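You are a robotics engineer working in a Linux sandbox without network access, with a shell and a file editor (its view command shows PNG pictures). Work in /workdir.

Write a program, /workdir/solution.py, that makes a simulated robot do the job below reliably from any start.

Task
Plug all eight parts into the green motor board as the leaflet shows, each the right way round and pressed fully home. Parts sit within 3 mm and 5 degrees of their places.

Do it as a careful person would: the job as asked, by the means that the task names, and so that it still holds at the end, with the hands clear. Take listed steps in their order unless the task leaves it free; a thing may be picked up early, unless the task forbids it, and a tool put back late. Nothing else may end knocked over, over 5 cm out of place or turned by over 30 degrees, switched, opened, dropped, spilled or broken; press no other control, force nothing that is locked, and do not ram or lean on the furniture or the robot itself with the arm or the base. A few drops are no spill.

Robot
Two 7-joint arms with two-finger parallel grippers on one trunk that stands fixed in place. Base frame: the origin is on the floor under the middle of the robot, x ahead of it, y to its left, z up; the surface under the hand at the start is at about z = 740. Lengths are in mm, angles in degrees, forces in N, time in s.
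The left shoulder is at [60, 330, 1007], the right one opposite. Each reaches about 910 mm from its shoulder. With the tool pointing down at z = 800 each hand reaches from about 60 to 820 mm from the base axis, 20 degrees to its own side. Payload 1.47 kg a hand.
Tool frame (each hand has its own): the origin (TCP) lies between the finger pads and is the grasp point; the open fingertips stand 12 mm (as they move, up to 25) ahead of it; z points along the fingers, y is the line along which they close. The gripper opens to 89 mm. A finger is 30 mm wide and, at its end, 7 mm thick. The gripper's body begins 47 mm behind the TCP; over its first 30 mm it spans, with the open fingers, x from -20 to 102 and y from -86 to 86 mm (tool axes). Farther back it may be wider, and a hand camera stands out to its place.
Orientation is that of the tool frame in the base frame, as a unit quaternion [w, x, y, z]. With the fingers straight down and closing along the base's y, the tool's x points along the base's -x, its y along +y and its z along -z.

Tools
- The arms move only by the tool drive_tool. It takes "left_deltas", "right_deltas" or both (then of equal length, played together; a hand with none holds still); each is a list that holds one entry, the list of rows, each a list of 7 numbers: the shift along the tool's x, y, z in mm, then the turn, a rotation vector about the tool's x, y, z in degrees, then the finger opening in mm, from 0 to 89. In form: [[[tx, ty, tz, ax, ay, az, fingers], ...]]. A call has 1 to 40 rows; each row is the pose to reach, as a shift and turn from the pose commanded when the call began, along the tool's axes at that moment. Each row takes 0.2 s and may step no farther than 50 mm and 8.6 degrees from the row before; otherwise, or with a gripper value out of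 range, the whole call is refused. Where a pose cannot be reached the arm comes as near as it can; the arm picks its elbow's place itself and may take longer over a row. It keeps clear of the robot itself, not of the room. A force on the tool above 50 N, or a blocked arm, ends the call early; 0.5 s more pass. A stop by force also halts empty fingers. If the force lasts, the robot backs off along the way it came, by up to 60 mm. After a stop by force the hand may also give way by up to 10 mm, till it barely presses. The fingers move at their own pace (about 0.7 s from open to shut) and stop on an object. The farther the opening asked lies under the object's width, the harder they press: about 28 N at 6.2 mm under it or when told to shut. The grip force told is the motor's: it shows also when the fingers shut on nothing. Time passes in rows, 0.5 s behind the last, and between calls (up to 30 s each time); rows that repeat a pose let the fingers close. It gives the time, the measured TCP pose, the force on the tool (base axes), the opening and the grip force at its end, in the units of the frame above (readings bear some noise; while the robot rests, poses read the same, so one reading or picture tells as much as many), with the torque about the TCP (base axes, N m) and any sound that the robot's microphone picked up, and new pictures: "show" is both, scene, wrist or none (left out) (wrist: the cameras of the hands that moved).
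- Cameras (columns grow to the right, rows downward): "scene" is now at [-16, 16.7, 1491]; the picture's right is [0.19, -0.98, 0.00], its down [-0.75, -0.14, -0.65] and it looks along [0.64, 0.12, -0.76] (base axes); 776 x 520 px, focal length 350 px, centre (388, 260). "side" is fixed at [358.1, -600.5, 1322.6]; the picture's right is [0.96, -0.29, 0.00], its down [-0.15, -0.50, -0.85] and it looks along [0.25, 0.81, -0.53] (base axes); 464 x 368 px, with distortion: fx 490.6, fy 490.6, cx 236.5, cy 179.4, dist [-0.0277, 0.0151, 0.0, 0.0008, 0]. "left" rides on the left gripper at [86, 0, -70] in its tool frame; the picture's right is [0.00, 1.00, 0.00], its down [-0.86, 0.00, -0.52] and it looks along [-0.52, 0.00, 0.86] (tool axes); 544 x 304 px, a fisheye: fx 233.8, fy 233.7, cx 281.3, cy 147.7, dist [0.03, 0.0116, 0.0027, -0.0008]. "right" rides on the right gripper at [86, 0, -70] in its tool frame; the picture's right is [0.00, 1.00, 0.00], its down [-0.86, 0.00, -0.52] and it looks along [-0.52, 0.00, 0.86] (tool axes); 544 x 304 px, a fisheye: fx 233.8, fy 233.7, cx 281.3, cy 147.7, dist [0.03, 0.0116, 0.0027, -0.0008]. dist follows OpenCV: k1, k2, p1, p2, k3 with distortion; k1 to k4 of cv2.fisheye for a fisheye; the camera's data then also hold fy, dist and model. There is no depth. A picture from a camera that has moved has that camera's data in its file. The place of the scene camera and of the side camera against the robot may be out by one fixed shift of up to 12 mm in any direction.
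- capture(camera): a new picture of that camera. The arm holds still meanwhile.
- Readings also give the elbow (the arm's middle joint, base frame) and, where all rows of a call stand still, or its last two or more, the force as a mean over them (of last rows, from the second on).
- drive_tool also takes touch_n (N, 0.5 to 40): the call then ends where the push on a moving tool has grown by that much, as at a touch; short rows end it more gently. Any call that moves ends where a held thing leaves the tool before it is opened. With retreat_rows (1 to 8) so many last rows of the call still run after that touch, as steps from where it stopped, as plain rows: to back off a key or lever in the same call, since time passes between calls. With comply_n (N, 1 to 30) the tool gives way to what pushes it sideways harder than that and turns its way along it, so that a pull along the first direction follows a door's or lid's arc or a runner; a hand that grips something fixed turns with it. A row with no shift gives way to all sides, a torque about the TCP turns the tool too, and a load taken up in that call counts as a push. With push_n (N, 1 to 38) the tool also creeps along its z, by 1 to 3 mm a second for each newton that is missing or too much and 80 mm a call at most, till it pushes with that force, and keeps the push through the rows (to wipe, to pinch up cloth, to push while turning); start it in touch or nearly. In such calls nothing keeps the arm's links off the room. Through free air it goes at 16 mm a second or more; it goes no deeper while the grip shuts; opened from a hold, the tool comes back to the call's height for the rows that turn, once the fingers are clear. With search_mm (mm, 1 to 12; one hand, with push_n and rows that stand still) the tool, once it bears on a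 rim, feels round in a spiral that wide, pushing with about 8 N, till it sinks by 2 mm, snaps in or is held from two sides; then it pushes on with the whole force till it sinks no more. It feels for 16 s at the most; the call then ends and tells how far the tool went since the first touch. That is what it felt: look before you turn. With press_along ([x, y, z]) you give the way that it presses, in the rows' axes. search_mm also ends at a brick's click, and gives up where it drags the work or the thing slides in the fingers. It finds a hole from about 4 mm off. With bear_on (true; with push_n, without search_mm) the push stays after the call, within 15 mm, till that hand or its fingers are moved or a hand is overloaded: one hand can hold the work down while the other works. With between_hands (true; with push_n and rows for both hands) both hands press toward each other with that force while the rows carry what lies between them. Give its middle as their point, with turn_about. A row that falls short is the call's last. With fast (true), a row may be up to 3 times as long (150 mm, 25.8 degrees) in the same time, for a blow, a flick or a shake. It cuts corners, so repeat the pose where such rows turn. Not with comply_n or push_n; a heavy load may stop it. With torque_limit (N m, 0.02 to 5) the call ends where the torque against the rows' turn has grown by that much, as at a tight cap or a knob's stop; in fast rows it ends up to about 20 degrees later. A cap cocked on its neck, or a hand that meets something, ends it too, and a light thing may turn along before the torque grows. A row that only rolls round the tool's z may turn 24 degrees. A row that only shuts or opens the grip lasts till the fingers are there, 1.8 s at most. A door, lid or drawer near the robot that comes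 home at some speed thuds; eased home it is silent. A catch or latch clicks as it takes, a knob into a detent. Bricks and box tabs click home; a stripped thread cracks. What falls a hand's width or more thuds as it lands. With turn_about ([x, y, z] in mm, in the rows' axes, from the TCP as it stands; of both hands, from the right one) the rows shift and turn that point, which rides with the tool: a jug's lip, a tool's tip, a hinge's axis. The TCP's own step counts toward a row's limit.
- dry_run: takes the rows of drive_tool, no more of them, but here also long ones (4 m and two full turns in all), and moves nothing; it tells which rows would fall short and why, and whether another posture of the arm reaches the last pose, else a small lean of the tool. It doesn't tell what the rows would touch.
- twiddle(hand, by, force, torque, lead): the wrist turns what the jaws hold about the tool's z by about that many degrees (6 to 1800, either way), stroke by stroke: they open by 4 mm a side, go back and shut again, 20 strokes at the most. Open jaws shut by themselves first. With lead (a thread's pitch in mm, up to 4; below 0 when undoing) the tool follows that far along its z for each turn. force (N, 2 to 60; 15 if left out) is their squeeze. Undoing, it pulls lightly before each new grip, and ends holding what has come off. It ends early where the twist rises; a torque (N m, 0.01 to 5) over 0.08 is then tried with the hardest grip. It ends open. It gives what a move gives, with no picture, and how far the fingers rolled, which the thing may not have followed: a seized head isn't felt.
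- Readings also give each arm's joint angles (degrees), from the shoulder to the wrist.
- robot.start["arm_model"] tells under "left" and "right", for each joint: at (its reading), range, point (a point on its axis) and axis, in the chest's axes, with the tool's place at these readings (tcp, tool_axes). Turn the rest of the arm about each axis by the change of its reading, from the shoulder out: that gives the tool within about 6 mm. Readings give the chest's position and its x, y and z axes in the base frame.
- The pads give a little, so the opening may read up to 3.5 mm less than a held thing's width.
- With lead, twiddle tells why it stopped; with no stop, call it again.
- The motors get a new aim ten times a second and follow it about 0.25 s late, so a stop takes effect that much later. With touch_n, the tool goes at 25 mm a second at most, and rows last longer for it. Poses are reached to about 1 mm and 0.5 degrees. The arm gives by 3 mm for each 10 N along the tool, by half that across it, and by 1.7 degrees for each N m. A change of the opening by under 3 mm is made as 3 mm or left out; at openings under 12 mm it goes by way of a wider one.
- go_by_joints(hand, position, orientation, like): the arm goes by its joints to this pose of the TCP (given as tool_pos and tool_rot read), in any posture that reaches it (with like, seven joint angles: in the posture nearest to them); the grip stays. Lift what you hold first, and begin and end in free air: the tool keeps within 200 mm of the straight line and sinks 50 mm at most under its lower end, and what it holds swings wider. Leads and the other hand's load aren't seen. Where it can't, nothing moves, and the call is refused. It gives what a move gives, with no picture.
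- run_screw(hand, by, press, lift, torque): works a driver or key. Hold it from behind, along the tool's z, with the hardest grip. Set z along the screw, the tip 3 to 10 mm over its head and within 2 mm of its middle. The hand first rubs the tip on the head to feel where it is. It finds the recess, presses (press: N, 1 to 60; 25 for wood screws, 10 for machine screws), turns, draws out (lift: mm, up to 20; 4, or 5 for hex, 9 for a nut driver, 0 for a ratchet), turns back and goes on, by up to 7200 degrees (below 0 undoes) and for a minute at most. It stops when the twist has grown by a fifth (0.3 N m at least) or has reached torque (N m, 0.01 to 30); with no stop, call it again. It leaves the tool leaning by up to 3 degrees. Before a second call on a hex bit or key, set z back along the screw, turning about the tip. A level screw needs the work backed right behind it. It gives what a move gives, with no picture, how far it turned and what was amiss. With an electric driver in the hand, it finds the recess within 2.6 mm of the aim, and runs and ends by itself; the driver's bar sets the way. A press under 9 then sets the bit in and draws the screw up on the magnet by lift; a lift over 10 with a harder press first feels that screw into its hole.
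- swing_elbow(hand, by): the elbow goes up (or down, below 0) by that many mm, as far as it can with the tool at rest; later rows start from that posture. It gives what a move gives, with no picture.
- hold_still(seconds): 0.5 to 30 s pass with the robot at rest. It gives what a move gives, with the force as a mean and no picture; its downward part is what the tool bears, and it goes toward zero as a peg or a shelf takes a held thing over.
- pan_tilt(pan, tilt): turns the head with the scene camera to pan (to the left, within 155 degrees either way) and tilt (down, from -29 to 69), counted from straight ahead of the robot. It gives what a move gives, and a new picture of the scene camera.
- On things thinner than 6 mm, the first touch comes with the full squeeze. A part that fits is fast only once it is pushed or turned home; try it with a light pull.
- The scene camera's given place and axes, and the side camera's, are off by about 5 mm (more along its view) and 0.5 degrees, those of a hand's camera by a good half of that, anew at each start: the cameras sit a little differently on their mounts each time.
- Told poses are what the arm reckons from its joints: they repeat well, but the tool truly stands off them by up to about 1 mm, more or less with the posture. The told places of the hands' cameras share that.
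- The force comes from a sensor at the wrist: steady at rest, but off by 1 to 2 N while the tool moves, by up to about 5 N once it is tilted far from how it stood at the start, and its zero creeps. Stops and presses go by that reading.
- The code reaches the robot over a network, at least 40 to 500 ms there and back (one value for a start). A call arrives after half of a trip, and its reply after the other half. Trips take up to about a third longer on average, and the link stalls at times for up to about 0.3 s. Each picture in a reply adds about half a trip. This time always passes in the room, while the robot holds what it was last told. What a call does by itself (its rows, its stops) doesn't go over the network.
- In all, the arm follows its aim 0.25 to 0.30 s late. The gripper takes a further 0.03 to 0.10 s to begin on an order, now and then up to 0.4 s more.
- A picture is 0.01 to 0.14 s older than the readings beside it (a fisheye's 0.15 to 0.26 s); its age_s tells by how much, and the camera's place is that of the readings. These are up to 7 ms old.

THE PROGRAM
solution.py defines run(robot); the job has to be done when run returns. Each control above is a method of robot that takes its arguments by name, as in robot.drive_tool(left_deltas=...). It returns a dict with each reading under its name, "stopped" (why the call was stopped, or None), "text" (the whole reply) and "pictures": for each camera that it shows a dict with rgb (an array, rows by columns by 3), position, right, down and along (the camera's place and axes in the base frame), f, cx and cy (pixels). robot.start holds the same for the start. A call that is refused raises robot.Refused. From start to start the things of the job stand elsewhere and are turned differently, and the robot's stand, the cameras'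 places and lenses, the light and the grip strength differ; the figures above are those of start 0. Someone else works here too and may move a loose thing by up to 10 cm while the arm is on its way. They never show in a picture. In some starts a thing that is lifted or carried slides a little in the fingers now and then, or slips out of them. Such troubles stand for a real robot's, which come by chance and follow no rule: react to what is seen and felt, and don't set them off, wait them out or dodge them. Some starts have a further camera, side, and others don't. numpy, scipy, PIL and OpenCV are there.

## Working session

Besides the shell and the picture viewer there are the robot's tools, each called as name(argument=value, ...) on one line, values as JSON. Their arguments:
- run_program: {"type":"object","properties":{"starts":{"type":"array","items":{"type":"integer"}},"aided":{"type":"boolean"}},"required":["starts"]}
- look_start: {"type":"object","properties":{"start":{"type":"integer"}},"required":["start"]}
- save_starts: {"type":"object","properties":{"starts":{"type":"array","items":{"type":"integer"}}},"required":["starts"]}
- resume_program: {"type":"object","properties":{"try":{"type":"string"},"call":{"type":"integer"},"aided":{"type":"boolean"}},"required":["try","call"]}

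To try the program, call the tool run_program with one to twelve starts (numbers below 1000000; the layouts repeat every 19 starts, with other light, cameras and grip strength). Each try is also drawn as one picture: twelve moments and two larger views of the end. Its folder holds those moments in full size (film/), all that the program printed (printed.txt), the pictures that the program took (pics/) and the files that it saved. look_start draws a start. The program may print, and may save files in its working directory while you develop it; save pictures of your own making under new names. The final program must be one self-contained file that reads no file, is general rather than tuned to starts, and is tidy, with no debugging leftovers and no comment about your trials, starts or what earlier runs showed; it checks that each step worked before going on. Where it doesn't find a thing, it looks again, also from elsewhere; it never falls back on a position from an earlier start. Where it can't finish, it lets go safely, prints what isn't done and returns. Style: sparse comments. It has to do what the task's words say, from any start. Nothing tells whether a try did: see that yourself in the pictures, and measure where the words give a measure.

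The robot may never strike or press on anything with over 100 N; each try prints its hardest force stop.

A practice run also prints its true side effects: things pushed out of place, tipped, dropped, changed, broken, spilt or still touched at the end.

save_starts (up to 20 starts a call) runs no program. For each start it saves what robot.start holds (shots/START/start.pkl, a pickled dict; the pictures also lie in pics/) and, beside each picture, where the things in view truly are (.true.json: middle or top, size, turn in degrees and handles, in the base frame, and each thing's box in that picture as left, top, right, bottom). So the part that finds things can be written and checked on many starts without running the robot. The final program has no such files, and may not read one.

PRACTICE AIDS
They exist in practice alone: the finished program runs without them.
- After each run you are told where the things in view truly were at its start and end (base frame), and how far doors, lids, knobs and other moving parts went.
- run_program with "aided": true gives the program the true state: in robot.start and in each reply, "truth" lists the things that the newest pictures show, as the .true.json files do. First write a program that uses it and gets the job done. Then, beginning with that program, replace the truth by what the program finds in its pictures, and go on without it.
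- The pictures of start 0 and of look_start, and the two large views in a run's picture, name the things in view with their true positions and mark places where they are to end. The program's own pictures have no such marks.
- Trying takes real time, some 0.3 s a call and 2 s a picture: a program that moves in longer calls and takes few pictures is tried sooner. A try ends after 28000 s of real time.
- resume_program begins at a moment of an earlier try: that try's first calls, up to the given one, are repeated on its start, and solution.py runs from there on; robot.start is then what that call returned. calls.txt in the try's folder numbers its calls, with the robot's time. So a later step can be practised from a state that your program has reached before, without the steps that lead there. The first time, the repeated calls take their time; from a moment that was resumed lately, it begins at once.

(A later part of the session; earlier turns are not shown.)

```bash
cd /workdir && cat src/20_view.py src/30_track.py src/32_calibrate.py
```

```text
# ---------------------------------------------------------------- pictures

CAMERA = pose((86, 0, -70), [[0, -.8562, -.5166], [1, 0, 0], [0, -.5166, .8562]])


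class Camera:
    """A hand camera's correction: mount shift and turn, focal scale (%), centre shift."""
    USUAL = np.array([0, 0, 0, 0, -.1, 0, .2, -.7, -.2])
    SPREAD = np.array([4, 4, 6, .1, .1, .15, .05, .2, .2])

    def __init__(self, error=USUAL):
        self.white = np.array([1.02, 1.03, .95])
        self.correct(error)

    def correct(self, error):
        self.error, self.mount = error, CAMERA @ step(error[:6])


# hue range, then saturation range, with the table's colour taken as grey
COLOURS = {'red': (-7, 10, .52, 1), 'orange': (11, 32, .47, 1), 'yellow': (36, 62, .5, 1),
           'green': (95, 131, .28, .62), 'board': (131, 165, .28, 1), 'blue': (205, 242, .3, 1),
           'purple': (255, 315, .22, 1), 'foam': (-26, 20, .24, .54), 'wood': (15, 50, .24, .7),
           'grey': (0, 360, 0, .2)}


class View:
    """A hand camera's picture, with the tool's pose and opening when it was taken."""

    def __init__(self, picture, tool, opening, camera):
        self.data, self.tool, self.opening, self.camera = picture, tool, opening, camera
        self.rgb = np.ascontiguousarray(picture['rgb'])
        self.soft = cv2.GaussianBlur(self.rgb.astype(np.float32), (0, 0), .6)

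    @property
    def eye(self):
        return self.tool @ self.camera.mount

    def masks(self):
        hue, sat, value = cv2.split(cv2.cvtColor((self.soft / self.camera.white).astype(np.float32), cv2.COLOR_RGB2HSV))
        value /= np.median(value[(sat < .15) & (value > 50)])
        masks = {name: ((hue - a) % 360 <= b - a) & (sat >= s0) & (sat <= s1) & (value > .2)
                 for name, (a, b, s0, s1) in COLOURS.items()}
        masks['black'] = (value < .62) & (sat < .35) & ~masks['board'] & ~masks['green'] | (value < .22)
        masks['grey'] &= value > .3
        masks['foam'] &= ((value > .4) | (sat > .35)) & ~masks['orange']
        masks['black'] &= ~masks['foam']
        detail = norm(self.soft - cv2.GaussianBlur(self.soft, (0, 0), 1.6)) / norm(self.soft + 20)
        gold = self.soft[..., 1] / self.camera.white[1] > 1.08 * self.soft[..., 2] / self.camera.white[2]
        masks['pin'] = gold & (cv2.blur(detail, (3, 3)) > .015) & (hue < 65) & ~masks['orange']
        return masks

    def clear(self):
        """Where the picture shows more than the gripper and the lens's rim."""
        rows, columns = np.indices(self.rgb.shape[:2])
        blind = np.uint8(~self.shows(np.dstack([columns, rows]), 1))
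        self.paint(blind, fingers(self.opening), self.tool, 1)
        blind[round(self.pixels(apply(self.tool, (17, 0, tip_reach(self.opening) - 36)))[1]):] = 1
        return cv2.dilate(blind, np.ones((5, 5))) == 0

    def bearings(self):
        return self.rays(np.dstack(np.indices(self.rgb.shape[:2])[::-1]))

    def on_level(self, z):
        """Where each pixel's ray meets that level."""
        eye = self.eye[:3, 3]
        return eye + self.bearings * ((z - eye[2]) / np.minimum(self.bearings[..., 2:], -1e-3))

    def paint(self, canvas, prisms, T, ink, corner=(0, 0)):
        """Draws the prisms from far to near; ink may be a dict by colour."""
        back = inv(self.eye) @ T
        eye = inv(back)[:3, 3]
        for p in sorted(prisms, key=lambda p: -abs((p.z0 + p.z1) / 2 - eye[2])):
            uv = self.project(apply(back, p.corners)) - corner
            cv2.fillConvexPoly(canvas, cv2.convexHull(np.int32(uv * 16 + .5)),
                               ink[p.colour] if isinstance(ink, dict) else ink, cv2.LINE_8, 4)

    def lens(self, error=None):
        e, d = self.camera.error if error is None else error, self.data
        return np.array([d['f'], d['fy']]) * (1 + e[6] / 100), np.array([d['cx'], d['cy']]) + e[7:9]

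    def bend(self, t):
        k, s = self.data['dist'], t * t
        return t * (1 + s * (k[0] + s * (k[1] + s * (k[2] + s * k[3]))))

    def project(self, p, error=None):
        """Pixels of points given in the camera's frame."""
        f, centre = self.lens(error)
        r = np.hypot(p[..., 0], p[..., 1]) + 1e-9
        return centre + f * p[..., :2] * (self.bend(np.arctan2(r, p[..., 2])) / r)[..., None]

    def pixels(self, points):
        return self.project(apply(inv(self.eye), points))

    def rays(self, pixels):
        f, centre = self.lens()
        m = (np.asarray(pixels, float) - centre) / f
        t = r = norm(m)
        for _ in range(6):
            t = t - (self.bend(t) - r) / 1.1
        d = np.concatenate([unit(m) * np.sin(t)[..., None], np.cos(t)[..., None]], -1)
        return d @ self.eye[:3, :3].T

    def shows(self, uv, border=5):
        h, w = self.rgb.shape[:2]
        return ((uv[..., 1] > border) & (uv[..., 1] < h - 1 - border) & (uv[..., 0] < w - 1 - border)
                & (norm(uv - self.lens()[1]) < 262 - border))


def sample(image, uv, how=cv2.INTER_LINEAR):
    uv = uv.astype(np.float32)
    return cv2.remap(image, uv[..., 0], uv[..., 1], how, borderMode=cv2.BORDER_REPLICATE)


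def find_marks(view, T, at, along, span, lines=False):
    """Searches across modelled edges (or bright lines) of a thing at T in the camera's frame.

    Gives the points found, their pixels, the normals there and their contrast.
    """
    uv = view.project(apply(T, at))
    tangent = unit(view.project(apply(T, at + .2 * along)) - uv)
    normal = np.c_[-tangent[:, 1], tangent[:, 0]]
    if not len(at):
        return at, uv, normal, np.zeros(0)
    reach = 7 if lines else 2
    s = np.arange(-round(span * 3) - reach - 1, round(span * 3) + reach + 2) / 3
    grid = uv[:, None] + normal[:, None] * s[:, None]
    profile = sum(sample(view.soft, grid + tangent[:, None] * k, cv2.INTER_CUBIC) for k in (-1, 0, 1)) / 3
    before, here, after = profile[:, :-2 * reach], profile[:, reach:-reach], profile[:, 2 * reach:]
    if lines:
        response = (here - (before + after) / 2)[..., ::2].mean(2)
        strength = np.minimum(here - before, here - after)[..., ::2].mean(2)
        strength = np.where(strength > .55 * response, strength, 0)
    else:
        response = strength = norm(after - before)
    s = s[reach + 1:-reach - 1]
    left, mid, right = response[:, :-2], response[:, 1:-1], response[:, 2:]
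    peaks = np.where((mid >= left) & (mid > right), strength[:, 1:-1], 0)
    j = (np.maximum(peaks, 0) ** .5 * np.exp(-(s / span) ** 2)).argmax(1)
    i = np.arange(len(j))
    offset = s[j] + np.clip((left - right)[i, j] / np.minimum((left - 2 * mid + right)[i, j], -1e-6), -1, 1) / 6
    return at, uv + normal * offset[:, None], normal, peaks[i, j] * view.shows(uv)


def settle(x, spread, misses, scale, start=None, noise=.3):
    """One robust Gauss-Newton step; x is held toward start by spread."""
    r = misses(x)
    J = np.stack([(misses(x + 1e-3 * e) - r) * 1e3 for e in np.eye(len(x))], 1)
    prior, pull = np.diag(np.asarray(spread, float) ** -2), x - (0 if start is None else start)
    d = np.zeros(len(x))
    for _ in range(6):
        w = 1 / (1 + ((r + J @ d) / scale) ** 2) ** 2 / noise ** 2
        H = J.T @ (J * w[:, None]) + prior
        d = -np.linalg.solve(H, J.T @ (w * r) + prior @ pull)
    return x + d


def miss(view, T, marks, error=None):
    at, uv, normal = marks[:3]
    return ((view.project(apply(T, at), error) - uv) * normal).sum(1)


def strong(marks, least):
    return tuple(m[marks[3] > least] for m in marks)



# ---------------------------------------------------------------- fitting models to pictures

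LINE_AT, LINE_ALONG = printed_lines()


def edge_marks(shape, view, T, span, others=(), margin=.6):
    i, width = shape.outline(apply(inv(T), view.eye[:3, 3]))
    i = i[width * view.data['f'] > 3.5]
    i = i[in_sight(view, apply(T, shape.at[i]), others, margin)]
    return find_marks(view, inv(view.eye) @ T, shape.at[i], shape.along[i], span)


def line_marks(view, T, span, others):
    i = in_sight(view, apply(T, LINE_AT), others)
    return find_marks(view, inv(view.eye) @ T, LINE_AT[i], LINE_ALONG[i], span, lines=True)


class Fit:
    """A pose refined on marks(view, pose, span); it may move by spread in the given frame."""

    def __init__(self, marks, views, T, frame, spread, spans, least=8):
        x, rest = np.zeros(6), inv(frame) @ T
        eyes = [inv(v.eye) @ frame for v in views]

        def misses(x):
            moved = step(x) @ rest
            return np.concatenate([miss(v, e @ moved, m) for v, e, m in zip(views, eyes, good)])

        for span in spans:
            found = [marks(v, frame @ step(x) @ rest, span) for v in views]
            good = [strong(m, least) for m in found]
            x = settle(x, spread, misses, span * .6)
        self.pose, self.moved = frame @ step(x) @ rest, x
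        self.count, self.sought = int((np.abs(misses(x)) < .8).sum()), sum(len(m[0]) for m in found)
        self.support = self.count / max(1, self.sought)


def fit_part(kind, views, T, spread, others=(), axes=None, spans=(5, 3, 2, 1.5), margin=.6):
    return Fit(lambda v, T, span: edge_marks(kind.shape, v, T, span, others, margin),
               views, T, pose(apply(T, kind.middle), axes), spread, spans)


def finger_edges(opening):
    t, w, rows = tip_reach(opening), opening / 2, []
    for k in (-1, 1):
        rows += [(15.85, k * (w + 6.95), t - s, *Z) for s in np.arange(3, 14, 1.5)]
        rows += [(15.85, k * (w + s), t - 2.54, *Y) for s in (3.4, 4, 4.6, 5.2)]
        rows += [(s, k * (w + .2), t - 1.22, *X) for s in range(-12, 11, 3)]
        rows += [(-14.43, k * (w + .2), t - s, *Z) for s in range(5, 30, 3)]
    return np.hsplit(np.array(rows), 2)


def calibrate(camera, views):
    """Finds the camera's place from the fingers' outlines over the bare table; gives the share that fits."""
    def misses(x):
        return np.concatenate([miss(v, inv(CAMERA @ step(x[:6])), m, x) for v, m in zip(views, good)])

    table = np.median(views[0].rgb[60:200, 200:360].reshape(-1, 3), 0)
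    camera.white = table / table.mean()
    camera.correct(Camera.USUAL)
    for span in (12, 8, 5, 3, 2, 1.5):
        found = [find_marks(v, inv(camera.mount), *finger_edges(v.opening), span) for v in views]
        good = [strong(m, 15) for m in found]
        camera.correct(settle(camera.error, Camera.SPREAD, misses, span / 2, Camera.USUAL))
    return (np.abs(misses(camera.error)) < .8).sum() / sum(len(m[0]) for m in found)
```

```bash
cd /workdir && cat src/35_search.py src/40_scene.py
```

```text
# ---------------------------------------------------------------- finding things

REGION = box(600, 130, 700, 860, 0, 1000)


def find_slabs(views, slab, z):
    """The likeliest poses of a slab's top on the level z, but for a half turn."""
    cell = 2.
    grid = np.dstack(np.meshgrid(*(np.arange(a, b, cell) for a, b in zip(REGION.lo[:2], REGION.hi[:2])), [z]))
    hits, seen = np.zeros((2, *grid.shape[:2]), np.float32)
    for v in views:
        uv = v.pixels(grid)
        clear = sample(np.float32(v.clear), uv) * v.shows(uv)
        hits += sample(np.float32(v.masks[slab.colour]), uv) * clear
        seen += clear
    votes = np.float32((hits - .3 * seen) / np.maximum(seen, 1))
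    patch = np.dstack([*np.indices((141, 141))[::-1] * cell - 70 * cell, np.zeros((141, 141))])
    yaws = range(0, 180, 2)
    shapes = [np.float32((np.abs(apply(turn(Z, -a), patch)) < (slab.hi - slab.lo) / 2).all(-1)) for a in yaws]
    scores = np.array([cv2.filter2D(votes, -1, s / s.sum(), borderType=cv2.BORDER_CONSTANT) for s in shapes])
    for _ in range(3):
        k, i, j = np.unravel_index(scores.argmax(), scores.shape)
        if scores[k, i, j] > .05:
            yield pose(grid[i, j]) @ turn(Z, yaws[k])
        scores[:, norm(grid - grid[i, j]) < 100] = 0


class Thing:
    def __init__(self, kind, T, trust=1.):
        self.kind, self.pose, self.trust = kind, T, trust

    @property
    def middle(self):
        return apply(self.pose, self.kind.middle)

    @property
    def solid(self):
        return self.kind.prisms, self.pose

    @property
    def lowest(self):
        return apply(self.pose, self.kind.cloud)[:, 2].min()

    def distance(self, point):
        return min(p.outside(apply(inv(self.pose), point)) for p in self.kind.prisms)


class Evidence:
    """For each pixel and colour, how much it speaks for a thing that the scene doesn't account for."""
    PAD = 130

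    def __init__(self, view, slabs, solids):
        self.view, self.ink = view, {name: i for i, name in enumerate(view.masks, 1)}
        self.known, self.layers = np.zeros_like(view.clear), {}
        labels = np.full(view.clear.shape, self.ink['grey'], np.uint8)
        for slab, T in slabs:
            for z in (slab.z0, slab.z1):
                p = apply(inv(T), view.on_level(T[2, 3] + z))[..., :2]
                labels[((p > slab.lo[:2]) & (p < slab.hi[:2])).all(-1)] = self.ink[slab.colour]
        self.expect(labels)
        self.account(solids)

    def expect(self, labels):
        for name, i in self.ink.items():
            self.known |= (cv2.dilate(np.uint8(labels == i), np.ones((3, 3))) > 0) & self.view.masks[name]
        self.layers = {}

    def account(self, solids):
        labels = np.zeros(self.known.shape, np.uint8)
        for prisms, T in sorted(solids, key=lambda s: s[1][2, 3]):
            self.view.paint(labels, [p for p in prisms if not p.thin], T, self.ink)
        self.expect(labels)

    def gains(self, kind):
        if kind not in self.layers:
            masks, clear = self.view.masks, self.view.clear
            layers = [(.9 * masks[c] - .3) * ~masks[kind.colours[0]] if c == 'pin' else
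                      1.3 * masks[c] - .3 - self.known for c in kind.colours]
            layers = np.float32(np.dstack(layers + [0 * clear] * (4 - len(layers))) * clear[..., None])
            self.layers[kind] = cv2.copyMakeBorder(layers, *[self.PAD] * 4, cv2.BORDER_CONSTANT)
        return self.layers[kind]

    def match(self, kind, T, reach=0):
        """Gain and area (in mm2) of a thing at T, shifted in the picture by reach at most, and its bearing."""
        view, middle = self.view, apply(T, kind.middle)
        uv, scale = view.pixels(middle), norm(middle - view.eye[:3, 3]) / view.data['f']
        half, reach = int(kind.radius / scale * 1.3) + 2, int(reach / scale)
        if not view.shows(uv, -10) or half + reach > self.PAD - 12:
            return 0., 0., view.rays(uv)
        corner = np.int32(uv) - half
        drawn = np.zeros((2 * half, 2 * half, 4), np.float32)
        view.paint(drawn, kind.prisms, T, dict(zip(kind.colours, np.eye(4).tolist())), corner)
        (a, b), (c, d) = corner + self.PAD - reach, corner + self.PAD + 2 * half + reach
        window = self.gains(kind)[b:d, a:c]
        if reach:
            _, gain, _, at = cv2.minMaxLoc(cv2.matchTemplate(window, drawn, cv2.TM_CCORR))
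            return gain * scale ** 2, 0., view.rays(uv + at - reach)
        return np.vdot(window, drawn) * scale ** 2, drawn[window != 0].sum() * scale ** 2, view.rays(uv)

    def blobs(self, kind, z=TABLE + 20):
        """Points on the level z where the kind's own colour shows unaccounted for."""
        view = self.view
        points = view.on_level(z)
        mask = view.masks[kind.colours[0]] & ~self.known & view.clear & (REGION.outside(points) < 0)
        mask = cv2.morphologyEx(np.uint8(mask), cv2.MORPH_OPEN, np.ones((2, 2)))
        scale = (view.eye[2, 3] - z) * 1.2 / view.data['f']
        weight = cv2.GaussianBlur(np.float32(mask), (0, 0), kind.radius * .45 / scale)
        found = []
        while len(found) < 12 and weight.max() > .08:
            at = np.unravel_index(weight.argmax(), weight.shape)
            found.append(points[at])
            weight[norm(points - points[at]) < kind.radius * 1.5 + 4] = 0
        return found


def likeness(kind, evidence, T):
    """The summed gain, and its share of the most that it could be."""
    gain, area = np.sum([e.match(kind, T)[:2] for e in evidence], 0)
    return gain, gain / max(area, 60)


def recognise(kind, evidence, seed, level, others):
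    """The likeliest thing of this kind near seed; level(point) gives the height of what it may lie on."""
    tried = []
    for rest in kind.rests:
        guesses = []
        for yaw in range(0, (1, 360, 180)[kind.order] if abs(rest[2, 2]) > .99 else 360, 15):
            T = shift(*seed[:2], level(seed)) @ turn(Z, yaw) @ rest
            A, b, total = np.diag([1e-3, 1e-3, .02]), np.zeros(3), 0
            for e in evidence:
                gain, _, ray = e.match(kind, T, 9)
                across = (np.eye(3) - np.outer(ray, ray)) * (gain > 0)
                A, b, total = A + across, b + across @ (e.view.eye[:3, 3] - apply(T, kind.middle)), total + gain
            T = pose(np.linalg.solve(A, b)) @ T
            guesses.append((total + likeness(kind, evidence, T)[0], T, rest))
        tried += sorted(guesses, key=lambda g: -g[0])[:3]
    results = [(0, None)]
    for total, T, rest in sorted(tried, key=lambda g: -g[0])[:8]:
        if total < 100:
            break
        for spread, favour in (((4, 4, 4, .1, .1, 10), 1.15), ((4, 4, 4, 10, 10, 10), 1)):
            fit = fit_part(kind, [e.view for e in evidence], T, spread, others, spans=(6, 4, 3, 2, 1.5))
            gain, share = likeness(kind, evidence, fit.pose)
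            thing = Thing(kind, fit.pose, share * (.5 + fit.support))
            floats = thing.lowest - level(thing.middle)
            likely = np.interp(floats, (-7, -3, 3, 7), (.5, 1, 1, .9))
            results.append((gain * favour * (1 + fit.support) * likely, thing))
    return max(results, key=lambda r: r[0])[1]


# ---------------------------------------------------------------- the scene

class Ground:
    """Flat slabs with fittings on them; its frame lies on the top slab."""

    def __init__(self, slabs, fittings):
        self.slabs, self.fittings, self.pose = slabs, fittings, None
        self.shape = Shape(slabs[-self.OUTLINED:], 3)

    def marks(self, view, T, span, others):
        return edge_marks(self.shape, view, T, span, [(self.fittings, T), *others])

    def fit(self, views, T, others, spans):
        return Fit(functools.partial(self.marks, others=others), views, T, T, (4, 4, 2, .3, .3, 2), spans, 6)

    def accept(self, fit):
        if fit.support > self.LEAST and fit.count > 35:
            self.pose = fit.pose
        return self.pose is fit.pose

    def find(self, views, others=()):
        top = self.slabs[-1]
        for guess in find_slabs(views, top, TABLE - self.slabs[0].z0):
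            starts = [guess @ turn(Z, a) @ shift(*-(top.lo + top.hi)[:2] / 2) for a in self.TURNS]
            fits = [self.fit(views, T, others, (7, 5, 3, 2, 1.5)) for T in starts]
            known = self.pose is not None
            if self.accept(max(fits, key=lambda f: f.count * (1 + .1 * (known and gap(f.pose, self.pose)[1] < 45)))):
                return True
        return False

    def follow(self, views, others=()):
        """Tells whether the views show it at or near its place; None if they hardly show that place."""
        fit = self.fit(views, self.pose, others, (6, 4, 3, 2, 1.5))
        return None if fit.sought < 80 else self.accept(fit)


class Tray(Ground):
    NAME, OUTLINED, LEAST, TURNS = 'tray', 2, .4, (0, 90, 180, 270)

    def __init__(self):
        super().__init__([box(0, 0, 170, 190, -12, -4, 'wood'), box(0, 7.5, 160, 165, -4, 0, 'foam')],
                         [box(0, 5, 8.5, 22.5, 0, 6)])


class Board(Ground):
    NAME, OUTLINED, LEAST, TURNS = 'board', 1, .4, (0, 180)

    def __init__(self):
        super().__init__([box(0, 0, 190, 130, -17.6, -11.6), box(0, 0, 169.9, 109.9, -1.6, 0, 'board')], [])
        self.fill([])

    def fill(self, sockets):
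        self.filled = sockets
        self.fittings = [p for s in SOCKETS for p in s.fittings] + [p for s in sockets for p in s.part]

    def marks(self, view, T, span, others):
        lines = line_marks(view, T, span, [(self.fittings, T), *others])
        if view.eye[2, 3] > TABLE + 215:
            lines = strong(lines, 6)
        elif span < 2.5:
            return lines
        return tuple(map(np.concatenate, zip(lines, super().marks(view, T, span, others))))


class Relief:
    """The heights round a point, grown by ever wider margins (sideways, upward)."""
    CELL, SIZE = .5, 440
    MARGINS, MERITS = ((.8, .5), (2, .5), (3.5, .5), (3.5, 2.5)), (-np.inf, -1, -.4, -.08, 0)

    def __init__(self, solids, centre, bias=0.):
        self.corner = centre[:2] - self.CELL * self.SIZE / 2
        heights = np.full((self.SIZE, self.SIZE), TABLE, np.float32)
        for c in sorted((apply(T, p.corners) for prisms, T in solids for p in prisms), key=lambda c: c[:, 2].max()):
            cv2.fillConvexPoly(heights, cv2.convexHull(np.int32((c[:, :2] - self.corner) / self.CELL + .5)),
                               float(c[:, 2].max()))
        self.heights = np.array([
            cv2.dilate(heights, cv2.getStructuringElement(cv2.MORPH_ELLIPSE, (2 * round(side / self.CELL) + 1,) * 2))
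            + up + bias for side, up in self.MARGINS])

    def room(self, tools, opening):
        """Merits for the room that the fingers have at tool poses that are turned alike."""
        points = finger_cloud(round(opening)) @ tools[0, :3, :3].T
        points = points[points[:, 2] + tools[:, 2, 3].min() < self.heights.max()] + tools[:, None, :3, 3]
        i, j = np.moveaxis(np.clip((points[..., :2] - self.corner) / self.CELL + .5, 0, self.SIZE - 1).astype(int), 2, 0)
        return np.take(self.MERITS, (self.heights[:, j, i] < points[..., 2]).all(2).sum(0))


@functools.cache
def finger_cloud(opening):
    return cloud(fingers(opening, 0), 4)


class Scene:
    """What is known of the board, the tray, the leaflet and the loose parts."""

    def __init__(self):
        self.board, self.tray = self.grounds = Board(), Tray()
        self.leaflet, self.loose, self.hint = None, [], None

    def slabs(self):
        return [(s, g.pose) for g in self.grounds for s in g.slabs]

    def solids(self, but=None):
        return [(g.fittings, g.pose) for g in self.grounds] + [t.solid for t in self.loose if t is not but]

    def level(self, point):
        return max([TABLE] + [T[2, 3] + s.z1 for s, T in self.slabs()
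                              if s.outside(np.r_[apply(inv(T), point)[:2], s.z1 - .1]) < 0])

    def relief(self, centre, but=None, bias=0.):
        return Relief([([s], T) for s, T in self.slabs()] + self.solids(but), centre, bias)

    def around(self, thing):
        """The relief round a part, counted from its underside where it rests on a slab or the table."""
        bias = thing.lowest - self.level(thing.middle)
        return self.relief(thing.middle, thing, bias if bias < 3.5 else 0)

    def evidence(self, views):
        return [Evidence(v, self.slabs(), self.solids()) for v in views]

    def find_leaflet(self, views):
        """Its pictures of the board give it away."""
        points = np.concatenate([v.on_level(TABLE + 20)[cv2.erode(np.uint8(
            (v.masks['board'] | v.masks['green']) & v.clear), np.ones((4, 4))) > 0] for v in views])
        points = points[(norm(points - self.board.pose[:3, 3]) > 125) & (norm(points - self.tray.pose[:3, 3]) > 115)
                        & (points[:, 0] > self.board.pose[0, 3] + 60) & (norm(points[:, :2]) < 1500)]
        if len(points) > 200:
            self.leaflet = Prism(points[ConvexHull(points[:, :2]).vertices, :2], 0, 1200, None)

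    def clear(self, points, margin=20):
        return self.leaflet is None or self.leaflet.outside(points).min() > margin

    def update(self, views, centre, wanted):
        """Makes out the loose parts round centre; those of the wanted kind always anew."""
        def near(point):
            return norm((point - centre)[:2]) < 70

        before, self.loose = self.loose, []
        evidence = self.evidence(views)
        self.loose = [t for t in before if not near(t.middle)
                      or t.kind is not wanted and likeness(t.kind, evidence, t.pose)[1] > .25]
        for e in evidence:
            e.account([t.solid for t in self.loose])
        for kind in dict.fromkeys(s.kind for s in SOCKETS if s not in self.board.filled):
            tried = []
            for seed in [b for e in evidence for b in e.blobs(kind) if near(b)]:
                if all(norm(seed - s) > 14 for s in tried) and all(t.distance(seed) > 2 for t in self.loose):
                    tried.append(seed)
                    thing = recognise(kind, evidence, seed, self.level, self.solids())
                    if thing and thing.trust > .25 and all(t.distance(thing.middle) > 1 for t in self.loose):
                        self.add(thing)
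                        for e in evidence:
                            e.account([thing.solid])

    def add(self, thing):
        self.loose.insert(0, thing)

    def forget(self, kind, point, within=30):
        self.loose = [t for t in self.loose if t.kind is not kind or norm((t.middle - point)[:2]) > within]

    def closest(self, kind, point, within=np.inf):
        things = [t for t in self.loose if t.kind is kind and norm((t.middle - point)[:2]) < within]
        return min(things, key=lambda t: norm(t.middle - point), default=None)

    def misfit(self, socket, views):
        """How the part in a socket stands off its home (shift and turn); None if there is no part."""
        kind, home, filled = socket.kind, self.board.pose @ socket.pose, self.board.filled
        self.forget(kind, home[:3, 3])
        self.board.fill([s for s in filled if s is not socket])
        evidence, others = self.evidence(views), self.solids()
        self.board.fill(filled)
        results = []
        for high in (0, kind.travel / 2, kind.travel):
            fit = fit_part(kind, views, raised(home, high), (1.5, 1.5, 3, 3, 3, 2), others)
            gain, share = likeness(kind, evidence, fit.pose)
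            results.append((gain * (1 + fit.support), share * (.5 + fit.support), fit.pose))
        _, trust, T = max(results, key=lambda r: r[0])
        T = pose(-kind.middle) @ inv(home) @ T @ pose(kind.middle)
        note('misfit', kind.name, unstep(T), trust)
        return unstep(T) * (1, 1, 1, 1, 1, kind.order > 0) if trust > .2 else None

    def free_spots(self):
        """Bare places on the table in front of the work, which both hands reach."""
        spots = [np.array([x, y, TABLE]) for x in (420, 380, 340) for y in range(-120, 121, 40)]
        return [p for p in spots if all(norm((t.middle - p)[:2]) > 75 for t in self.loose) and all(
            g.slabs[0].outside(apply(inv(g.pose), p + Z)) > 65 for g in self.grounds)]
```

```bash
cd /workdir && cat src/45_reach.py src/50_arm.py src/55_grips.py
```

```text
# ---------------------------------------------------------------- the arms

CRUISE = TABLE + 58


class Chain:
    """An arm's kinematics."""
    EASY = np.array([0., 25, 0, 115, 0, 50, 0])

    def __init__(self, start, side):
        model = start['arm_model'][side]
        chest = pose(start['chest position'], np.transpose(start['chest axes']))
        self.at, (self.lo, self.hi) = np.array(model['at']), np.transpose(model['range'])
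        self.points, self.axes = apply(chest, model['point']), unit(model['axis'] @ chest[:3, :3].T)
        self.tool = chest @ pose(model['tcp'], Rotation.from_matrix(np.transpose(model['tool_axes'])).as_matrix())
        self.shoulder = self.points[0]

    def forward(self, q):
        """The tool's pose, and each joint's point and axis."""
        T, points, axes = np.eye(4), [], []
        for p, a, d in zip(self.points, self.axes, q - self.at):
            points.append(apply(T, p))
            axes.append(T[:3, :3] @ a)
            R = cv2.Rodrigues(np.radians(d) * a)[0]
            T = T @ pose(p - R @ p, R)
        return T @ self.tool, np.array(points), np.array(axes)

    def solve(self, goal):
        """Joint angles with the elbow up and well inside their ranges, or None."""
        wrist = apply(goal, (0, 0, -247)) - self.shoulder
        if norm(wrist) > 730:
            return None
        for roll in (0,) if goal[2, 2] < -.85 else (0, 35, -35):
            q = self.EASY.copy()
            q[0], q[2] = heading(wrist) * self.axes[0, 2], roll
            T, _, axes = self.forward(q)
            q[6] = np.clip(unstep(goal @ inv(T))[3:] @ axes[6], -150, 150)
            if self.converge(q, goal):
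                return q
        return None

    def converge(self, q, goal):
        ease = np.array([1, 1, .15, 1, .7, 1, 1])
        for _ in range(25):
            T, points, axes = self.forward(q)
            error = np.r_[(goal[:3, 3] - T[:3, 3]) / 4, unstep(goal @ inv(T))[3:]]
            if norm(error) < .2:
                return ((q > self.lo + (12, 12, 12, 38, 12, 12, 20)).all() and (q < self.hi - 20).all()
                        and points[3:, 2].min() > TABLE + 90)
            J = np.c_[np.cross(axes, T[:3, 3] - points) * np.pi / 720, axes].T * ease
            d = ease * (J.T @ np.linalg.solve(J @ J.T + .003 * np.eye(6), error))
            q += d * min(1, 25 / np.abs(d).max())
        return False


def to_station(T):
    """Position, swing away from straight down (a rotation vector's x and y), and spin."""
    swing = unit(np.cross(-Z, T[:3, 2])) * angle(-Z, T[:3, 2])
    return np.r_[T[:3, 3], swing[:2], heading((step([0, 0, 0, *-swing]) @ T)[:, 0])]


def from_station(s):
    return step([*s[:5], 0]) @ aim((0, 0, 0), s[5])


class Arm:
    """An arm with its hand camera; held is the part between its fingers, posed in the tool's frame."""

    def __init__(self, robot, side, scene):
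        self.robot, self.side, self.scene = robot, side, scene
        self.sign = 1 if side == 'left' else -1
        self.camera, self.chain = Camera(), Chain(robot.start, side)
        self.home = aim((370, self.sign * 470, 940), 0)
        self.grip, self.held, self.width = 89., None, 0.
        self.read(robot.start)
        self.tare = self.force

    def read(self, reply):
        w, x, y, z = reply[self.side + '_tool_rot']
        self.tool = pose(reply[self.side + '_tool_pos'], Rotation.from_quat([x, y, z, w]).as_matrix())
        self.force = np.array(reply[self.side + '_wrist_force'])
        self.opening = reply[self.side + '_gripper_width']
        self.joints = np.array(reply[self.side + '_joint angles'])
        self.reply = reply
        if self.held and self.opening < max(self.width - 4, 2):
            kind, self.held = self.held.kind, None
            self.scene.hint = self.tool[:3, 3].copy()
            raise Trouble(f'the {kind.name} slipped out')

    def distance(self, point):
        return norm((point - self.chain.shoulder)[:2])

    def outward(self, point):
        return heading(point - self.chain.shoulder)

    def reaches(self, T):
        hand = apply(T, HAND_CLOUD)
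        return hand[:, 2].min() > CRUISE - 4 and self.scene.clear(hand) and self.chain.solve(T) is not None

    def follow(self, path, grip=None, pace=25., rest=0, **how):
        """Goes through the poses at pace mm a row; tells whether it got there without a stop."""
        self.grip = self.grip if grip is None else float(np.clip(grip, 0, 89))
        poses = []
        for A, B in zip([self.tool, *path], path):
            far, turned = gap(A, B)
            n = int(max(far / pace, turned / 7.5)) + 1
            poses += [blend(A, B, (k + 1) / n) for k in range(n)]
        poses += poses[-1:] * rest
        while poses:
            rows = list(itertools.takewhile(lambda d: norm(d[3:]) < 170,
                                            (unstep(inv(self.tool) @ T) for T in poses[:40])))
            poses = poses[len(rows):]
            self.read(self.robot.drive_tool(
                **{self.side + '_deltas': [[[*map(float, d), self.grip] for d in rows]]}, **how))
            if self.reply['stopped'] or poses and np.any(np.array(gap(poses[0], self.tool)) > (pace + 9, 8.5)):
                return False
        far, turned = gap(path[-1], self.tool)
        return far < 3.5 and turned < 2.5

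    def move(self, goal, **how):
        if not self.follow([goal], **how) and (self.reply['stopped'] or not self.follow([goal], **how)):
            raise Trouble(f'the {self.side} hand was held up')

    def feel(self, goal, pace=2.):
        """Goes from free air toward goal until it touches something; gives how far it stayed short."""
        self.tare = self.force
        self.follow([goal], pace=pace, touch_n=3.)
        return gap(self.tool, goal)[0] if self.reply['stopped'] else None

    def bear(self, newtons, floor=-np.inf):
        """Brings the downward push to newtons in small steps, with little force to the sides.

        Ends early once the tool is lower than floor, or when something snaps in, which it tells.
        """
        inward = unit((self.chain.shoulder - self.tool[:3, 3]) * (1, 1, 0))
        for _ in range(30):
            force = self.force - self.tare
            if abs(newtons - force[2]) < 1.3 or self.tool[2, 3] < floor:
                break
            down = np.clip(1.2 * (newtons - force[2]), -8, 4)
            self.follow([pose((.28 * inward - Z) * down + .4 * force * (1, 1, 0)) @ self.tool], pace=1.5)
            note('  bear', down, self.tool[:3, 3], self.force - self.tare)
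            if self.reply['stopped'] or 'snap' in str(self.reply.get('heard')):
                return 'snap' in str(self.reply.get('heard'))
        return False

    def unload(self):
        if (self.force - self.tare)[2] > 3:
            self.bear(1)

    def open(self, opening):
        self.held = None
        self.follow([self.tool], grip=opening, rest=2)

    def look(self):
        self.follow([self.tool], rest=1, show='wrist')
        return View(self.reply['pictures'][self.side], self.tool, self.opening, self.camera)

    def jump(self, goal):
        x, y, z, w = Rotation.from_matrix(goal[:3, :3]).as_quat()
        like = self.chain.solve(goal)
        self.read(self.robot.go_by_joints(hand=self.side, position=goal[:3, 3].tolist(), orientation=[w, x, y, z],
                                          **({} if like is None else {'like': like.tolist()})))

    def lifted(self, T):
        """T, raised so far that the hand and its load pass over everything."""
        points = [p.corners for p in fingers(self.opening) + fingers(self.width if self.held else self.grip) + HAND]
        if self.held:
            points.append(apply(self.held.pose, self.held.kind.cloud))
        return raised(T, max(0, CRUISE - apply(T, np.concatenate(points))[:, 2].min()))

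    def route(self, goal):
        """A low way to goal that keeps off the leaflet and turns the wrist the way its range allows."""
        target = self.chain.solve(goal)
        if target is None:
            raise Trouble(f'a pose is out of the {self.side} hand\'s reach')
        spins = [to_station(self.chain.forward(q)[0])[5] for q in np.linspace(self.joints, target, 16)]
        a, b = to_station(self.tool), to_station(goal)
        b[5] += 360 * round((a[5] + wrap(np.diff(spins)).sum() - b[5]) / 360)
        aside = np.r_[450, (a[1:3] + b[1:3]) / 2]
        for stations in ([a, b], [a, np.r_[aside, a[3:]], np.r_[aside, b[3:]], b]):
            path = []
            for s, t in zip(stations, stations[1:]):
                n = int(max(norm(t[:3] - s[:3]) / 29, norm(t[3:] - s[3:]) / 7)) + 1
                path += [self.lifted(from_station(u)) for u in np.linspace(s, t, n + 1)[1:]]
            if all(self.scene.clear(apply(T, HAND_CLOUD), 8) for T in path):
                break
        return path

    def travel(self, goal, grip=None):
        """Goes up, across, and to goal or as near over it as is safe."""
        if self.lifted(self.tool)[2, 3] > self.tool[2, 3] + 2:
            self.move(self.lifted(self.tool), pace=12)
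        self.grip = self.grip if grip is None else grip
        path = self.route(goal)
        if not self.follow(path, pace=35) and (gap(self.tool, path[-1])[0] > 15 or not self.follow(path[-1:])):
            self.move(raised(self.tool, max(0, TABLE + 160 - self.tool[2, 3])))
            self.jump(raised(goal, max(0, TABLE + 160 - goal[2, 3])))
            self.move(path[-1])

    def park(self):
        if gap(self.tool, self.home)[0] > 10:
            self.travel(self.home)
            if np.abs(self.joints - self.chain.solve(self.home)).max() > 20:
                self.jump(self.home)

    def watch(self, point, azimuth, lean=0., distance=145.):
        """A picture of point, with the camera turned by azimuth from the outward way; None if out of reach."""
        outward = self.outward(point)
        T = aim((0, 0, 0), outward + azimuth, lean)
        T = pose(point - apply(T @ CAMERA, (0, 0, distance))) @ T
        for back in (0, 20, 40, 65, 90):
            goal = self.lifted(pose(turn(Z, outward)[:3, 0] * -back) @ T)
            if self.reaches(goal):
                self.travel(goal, None if self.held else 89)
                return self.look()
        return None

    def views(self, point, distance=145.):
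        """Pictures of point from three sides, beginning with the side where the camera is."""
        way = -1 if wrap(heading(self.tool[:, 0]) - self.outward(point)) > 0 else 1
        views = []
        for azimuth, lean in ((-75, 0), (0, 20), (75, 0), (125, 0), (-125, 0)):
            if len(views) < 3:
                views += filter(None, [self.watch(point, way * azimuth, lean, distance)])
        return views


# ---------------------------------------------------------------- choosing grips

SLACK = 6.


class Grips:
    """The ways to hold a kind, as tool poses in its frame; those of a family are turned alike."""

    def __init__(self, kind):
        self.kind, self.families, rows = kind, [], []
        for (handle, axis, merit), side, roll in itertools.product(kind.handles, (1, -1), range(0, 360, 10)):
            ahead = turn(axis, roll)[:3, :3] @ (-Z if axis[2] == 0 else X)
            frame = pose((handle.lo + handle.hi) / 2, np.c_[np.cross(side * axis, ahead), side * axis, ahead])
            family = list(self.family(handle, frame, merit))
            if family:
                self.families.append(np.arange(len(family)) + len(rows))
                rows += family
        self.poses, self.width, self.merit, self.backed, off_centre, low, high = map(np.array, zip(*rows))
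        lean = np.degrees(np.arccos(np.clip(-self.poses[:, 2, 2], -1, 1)))
        self.seating = np.where((lean < 25) & (off_centre < 5.5), .3 * self.backed - .035 * lean - .03 * off_centre, -np.inf)
        self.lower = (lean > 85) & (high < kind.split - 1)
        self.upper = (lean < 25) & (low > kind.split + 1)

    def family(self, handle, frame, merit):
        kind, back = self.kind, inv(frame)
        face, body, middle = apply(back, cloud([handle], 1)), apply(back, kind.cloud), apply(back, kind.middle)
        width = np.ptp(face[:, 1])
        face = face[face[:, 1] > width / 2 - .01][:, ::2]
        wider = body[np.abs(body[:, 1]) > width / 2 + .7][:, ::2]
        for x, z in itertools.product(np.arange(-21, 22, 1.5), face[:, 1].min() + np.arange(2, 13, 1)):
            pad = face[(np.abs(face[:, 0] - x) < 14.3) & (face[:, 1] < z - .9)]
            if len(pad) < 6 or ((np.abs(wider[:, 0] - x) < 16.5) & (wider[:, 1] < z + 1.3)).any():
                continue
            centre = pad.mean(0)
            overhang = np.clip(abs(centre[0] - x) - 11, 0, None)
            score = (min(norm(pad.std(0)) / 4.6, 1) + np.interp(z - pad[:, 1].min(), (0, 7, 11), (0, 1, 1.05)) + merit
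                     - .1 * overhang - .015 * (abs(x - middle[0]) + norm(centre - middle[::2])))
            tips = apply(frame, [(x - 15, 0, z), (x + 15, 0, z)])[:, 2]
            under = wider[(np.abs(wider[:, 0] - x) < 13) & (wider[:, 1] < z + 2.4)]
            yield (frame @ shift(x, 0, z - tip_reach(width)), width, score, len(under) > 0,
                   norm(apply(frame, (centre[0], 0, centre[1]))[:2]), tips.min(), tips.max())

    def options(self, arm, T, relief, among=True, steepest=36):
        """For each grip of a part at T: its merit there (-inf if it can't be had), and the tool's pose."""
        merit, best = np.full(len(self.poses), -np.inf), np.zeros_like(self.poses)
        among = np.broadcast_to(among, merit.shape)
        for spin, rows in itertools.product(self.kind.spins, self.families):
            rows = rows[among[rows]]
            tools = T @ spin @ self.poses[rows]
            if not len(rows) or angle(tools[0, :3, 2], -Z) > steepest:
                continue
            room = relief.room(tools, self.width[rows[0]] + SLACK)
            tool = tools[np.argmax(room + self.merit[rows])]
            if np.isfinite(room).any() and arm.reaches(tool) and arm.reaches(tool @ shift(z=-40)):
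                twist = abs(wrap(heading(tool[:, 0]) - arm.outward(tool[:3, 3])))
                room -= .008 * angle(tool[:3, 2], -Z) + .004 * max(twist - 100, 0) + .0005 * twist
                better = room > merit[rows]
                merit[rows[better]], best[rows[better]] = room[better], tools[better]
        return merit, best

    def leaders(self, merit, count):
        """The best grip of each of the best families."""
        best = [rows[merit[rows].argmax()] for rows in self.families]
        return sorted((i for i in best if np.isfinite(merit[i])), key=lambda i: -merit[i])[:count]

    def clash(self, giver, taker):
        """Whether two hands with these grips would meet, also while the taker looks from either side."""
        back = inv(self.poses[giver]) @ self.poses[taker]
        digits = finger_cloud(round(self.width[taker] + SLACK))
        for offset in (np.eye(4), *TAKER_VIEWS):
            for points, margin in ((digits, 1), (HAND_CLOUD, 10)):
                points = apply(back @ offset, points)
                if (any(p.outside(points).min() < margin for p in fingers(self.width[giver] + SLACK))
                        or any(p.outside(points).min() < 10 for p in HAND)):
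                    return True
        return False


grips = functools.cache(Grips)
TAKER_VIEWS = shift(0, -40, -40), shift(0, 40, -40), shift(0, 0, -25)
ATTITUDES = np.array([from_station([0, 0, 0, *(tilt * turn(Z, way)[:2, 0]), spin])
                      for tilt in range(0, 91, 15) for way in range(0, 360, 20 if tilt else 360)
                      for spin in range(0, 360, 20)])


def meeting(giver, taker, give, take):
    """A pose for a part in the air where two arms can have these grips on it, or None."""
    parts = ATTITUDES @ inv(take)
    strain = 0
    for arm, tools in ((giver, parts @ give), (taker, parts @ take)):
        strain += np.arccos(tools[:, :3, 2] @ unit(np.array([.45, -.5 * arm.sign, -.74]))) ** 2
        strain += .3 * np.clip(-tools[:, 2, 0], 0, 1) ** 2 - .1 * tools[:, 0, 0]
    for high, i in itertools.product((70, 110, 160), np.argsort(strain)[:40]):
        T = pose((430, 40 * giver.sign, TABLE + high), parts[i, :3, :3])
        needed = [(giver, T @ give), (taker, T @ take), (giver, T @ give @ shift(z=-70)),
                  (taker, T @ take @ shift(z=-170)), *((taker, T @ take @ v) for v in TAKER_VIEWS[:2])]
        if all(arm.reaches(tool) for arm, tool in needed):
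            return T
    return None
```

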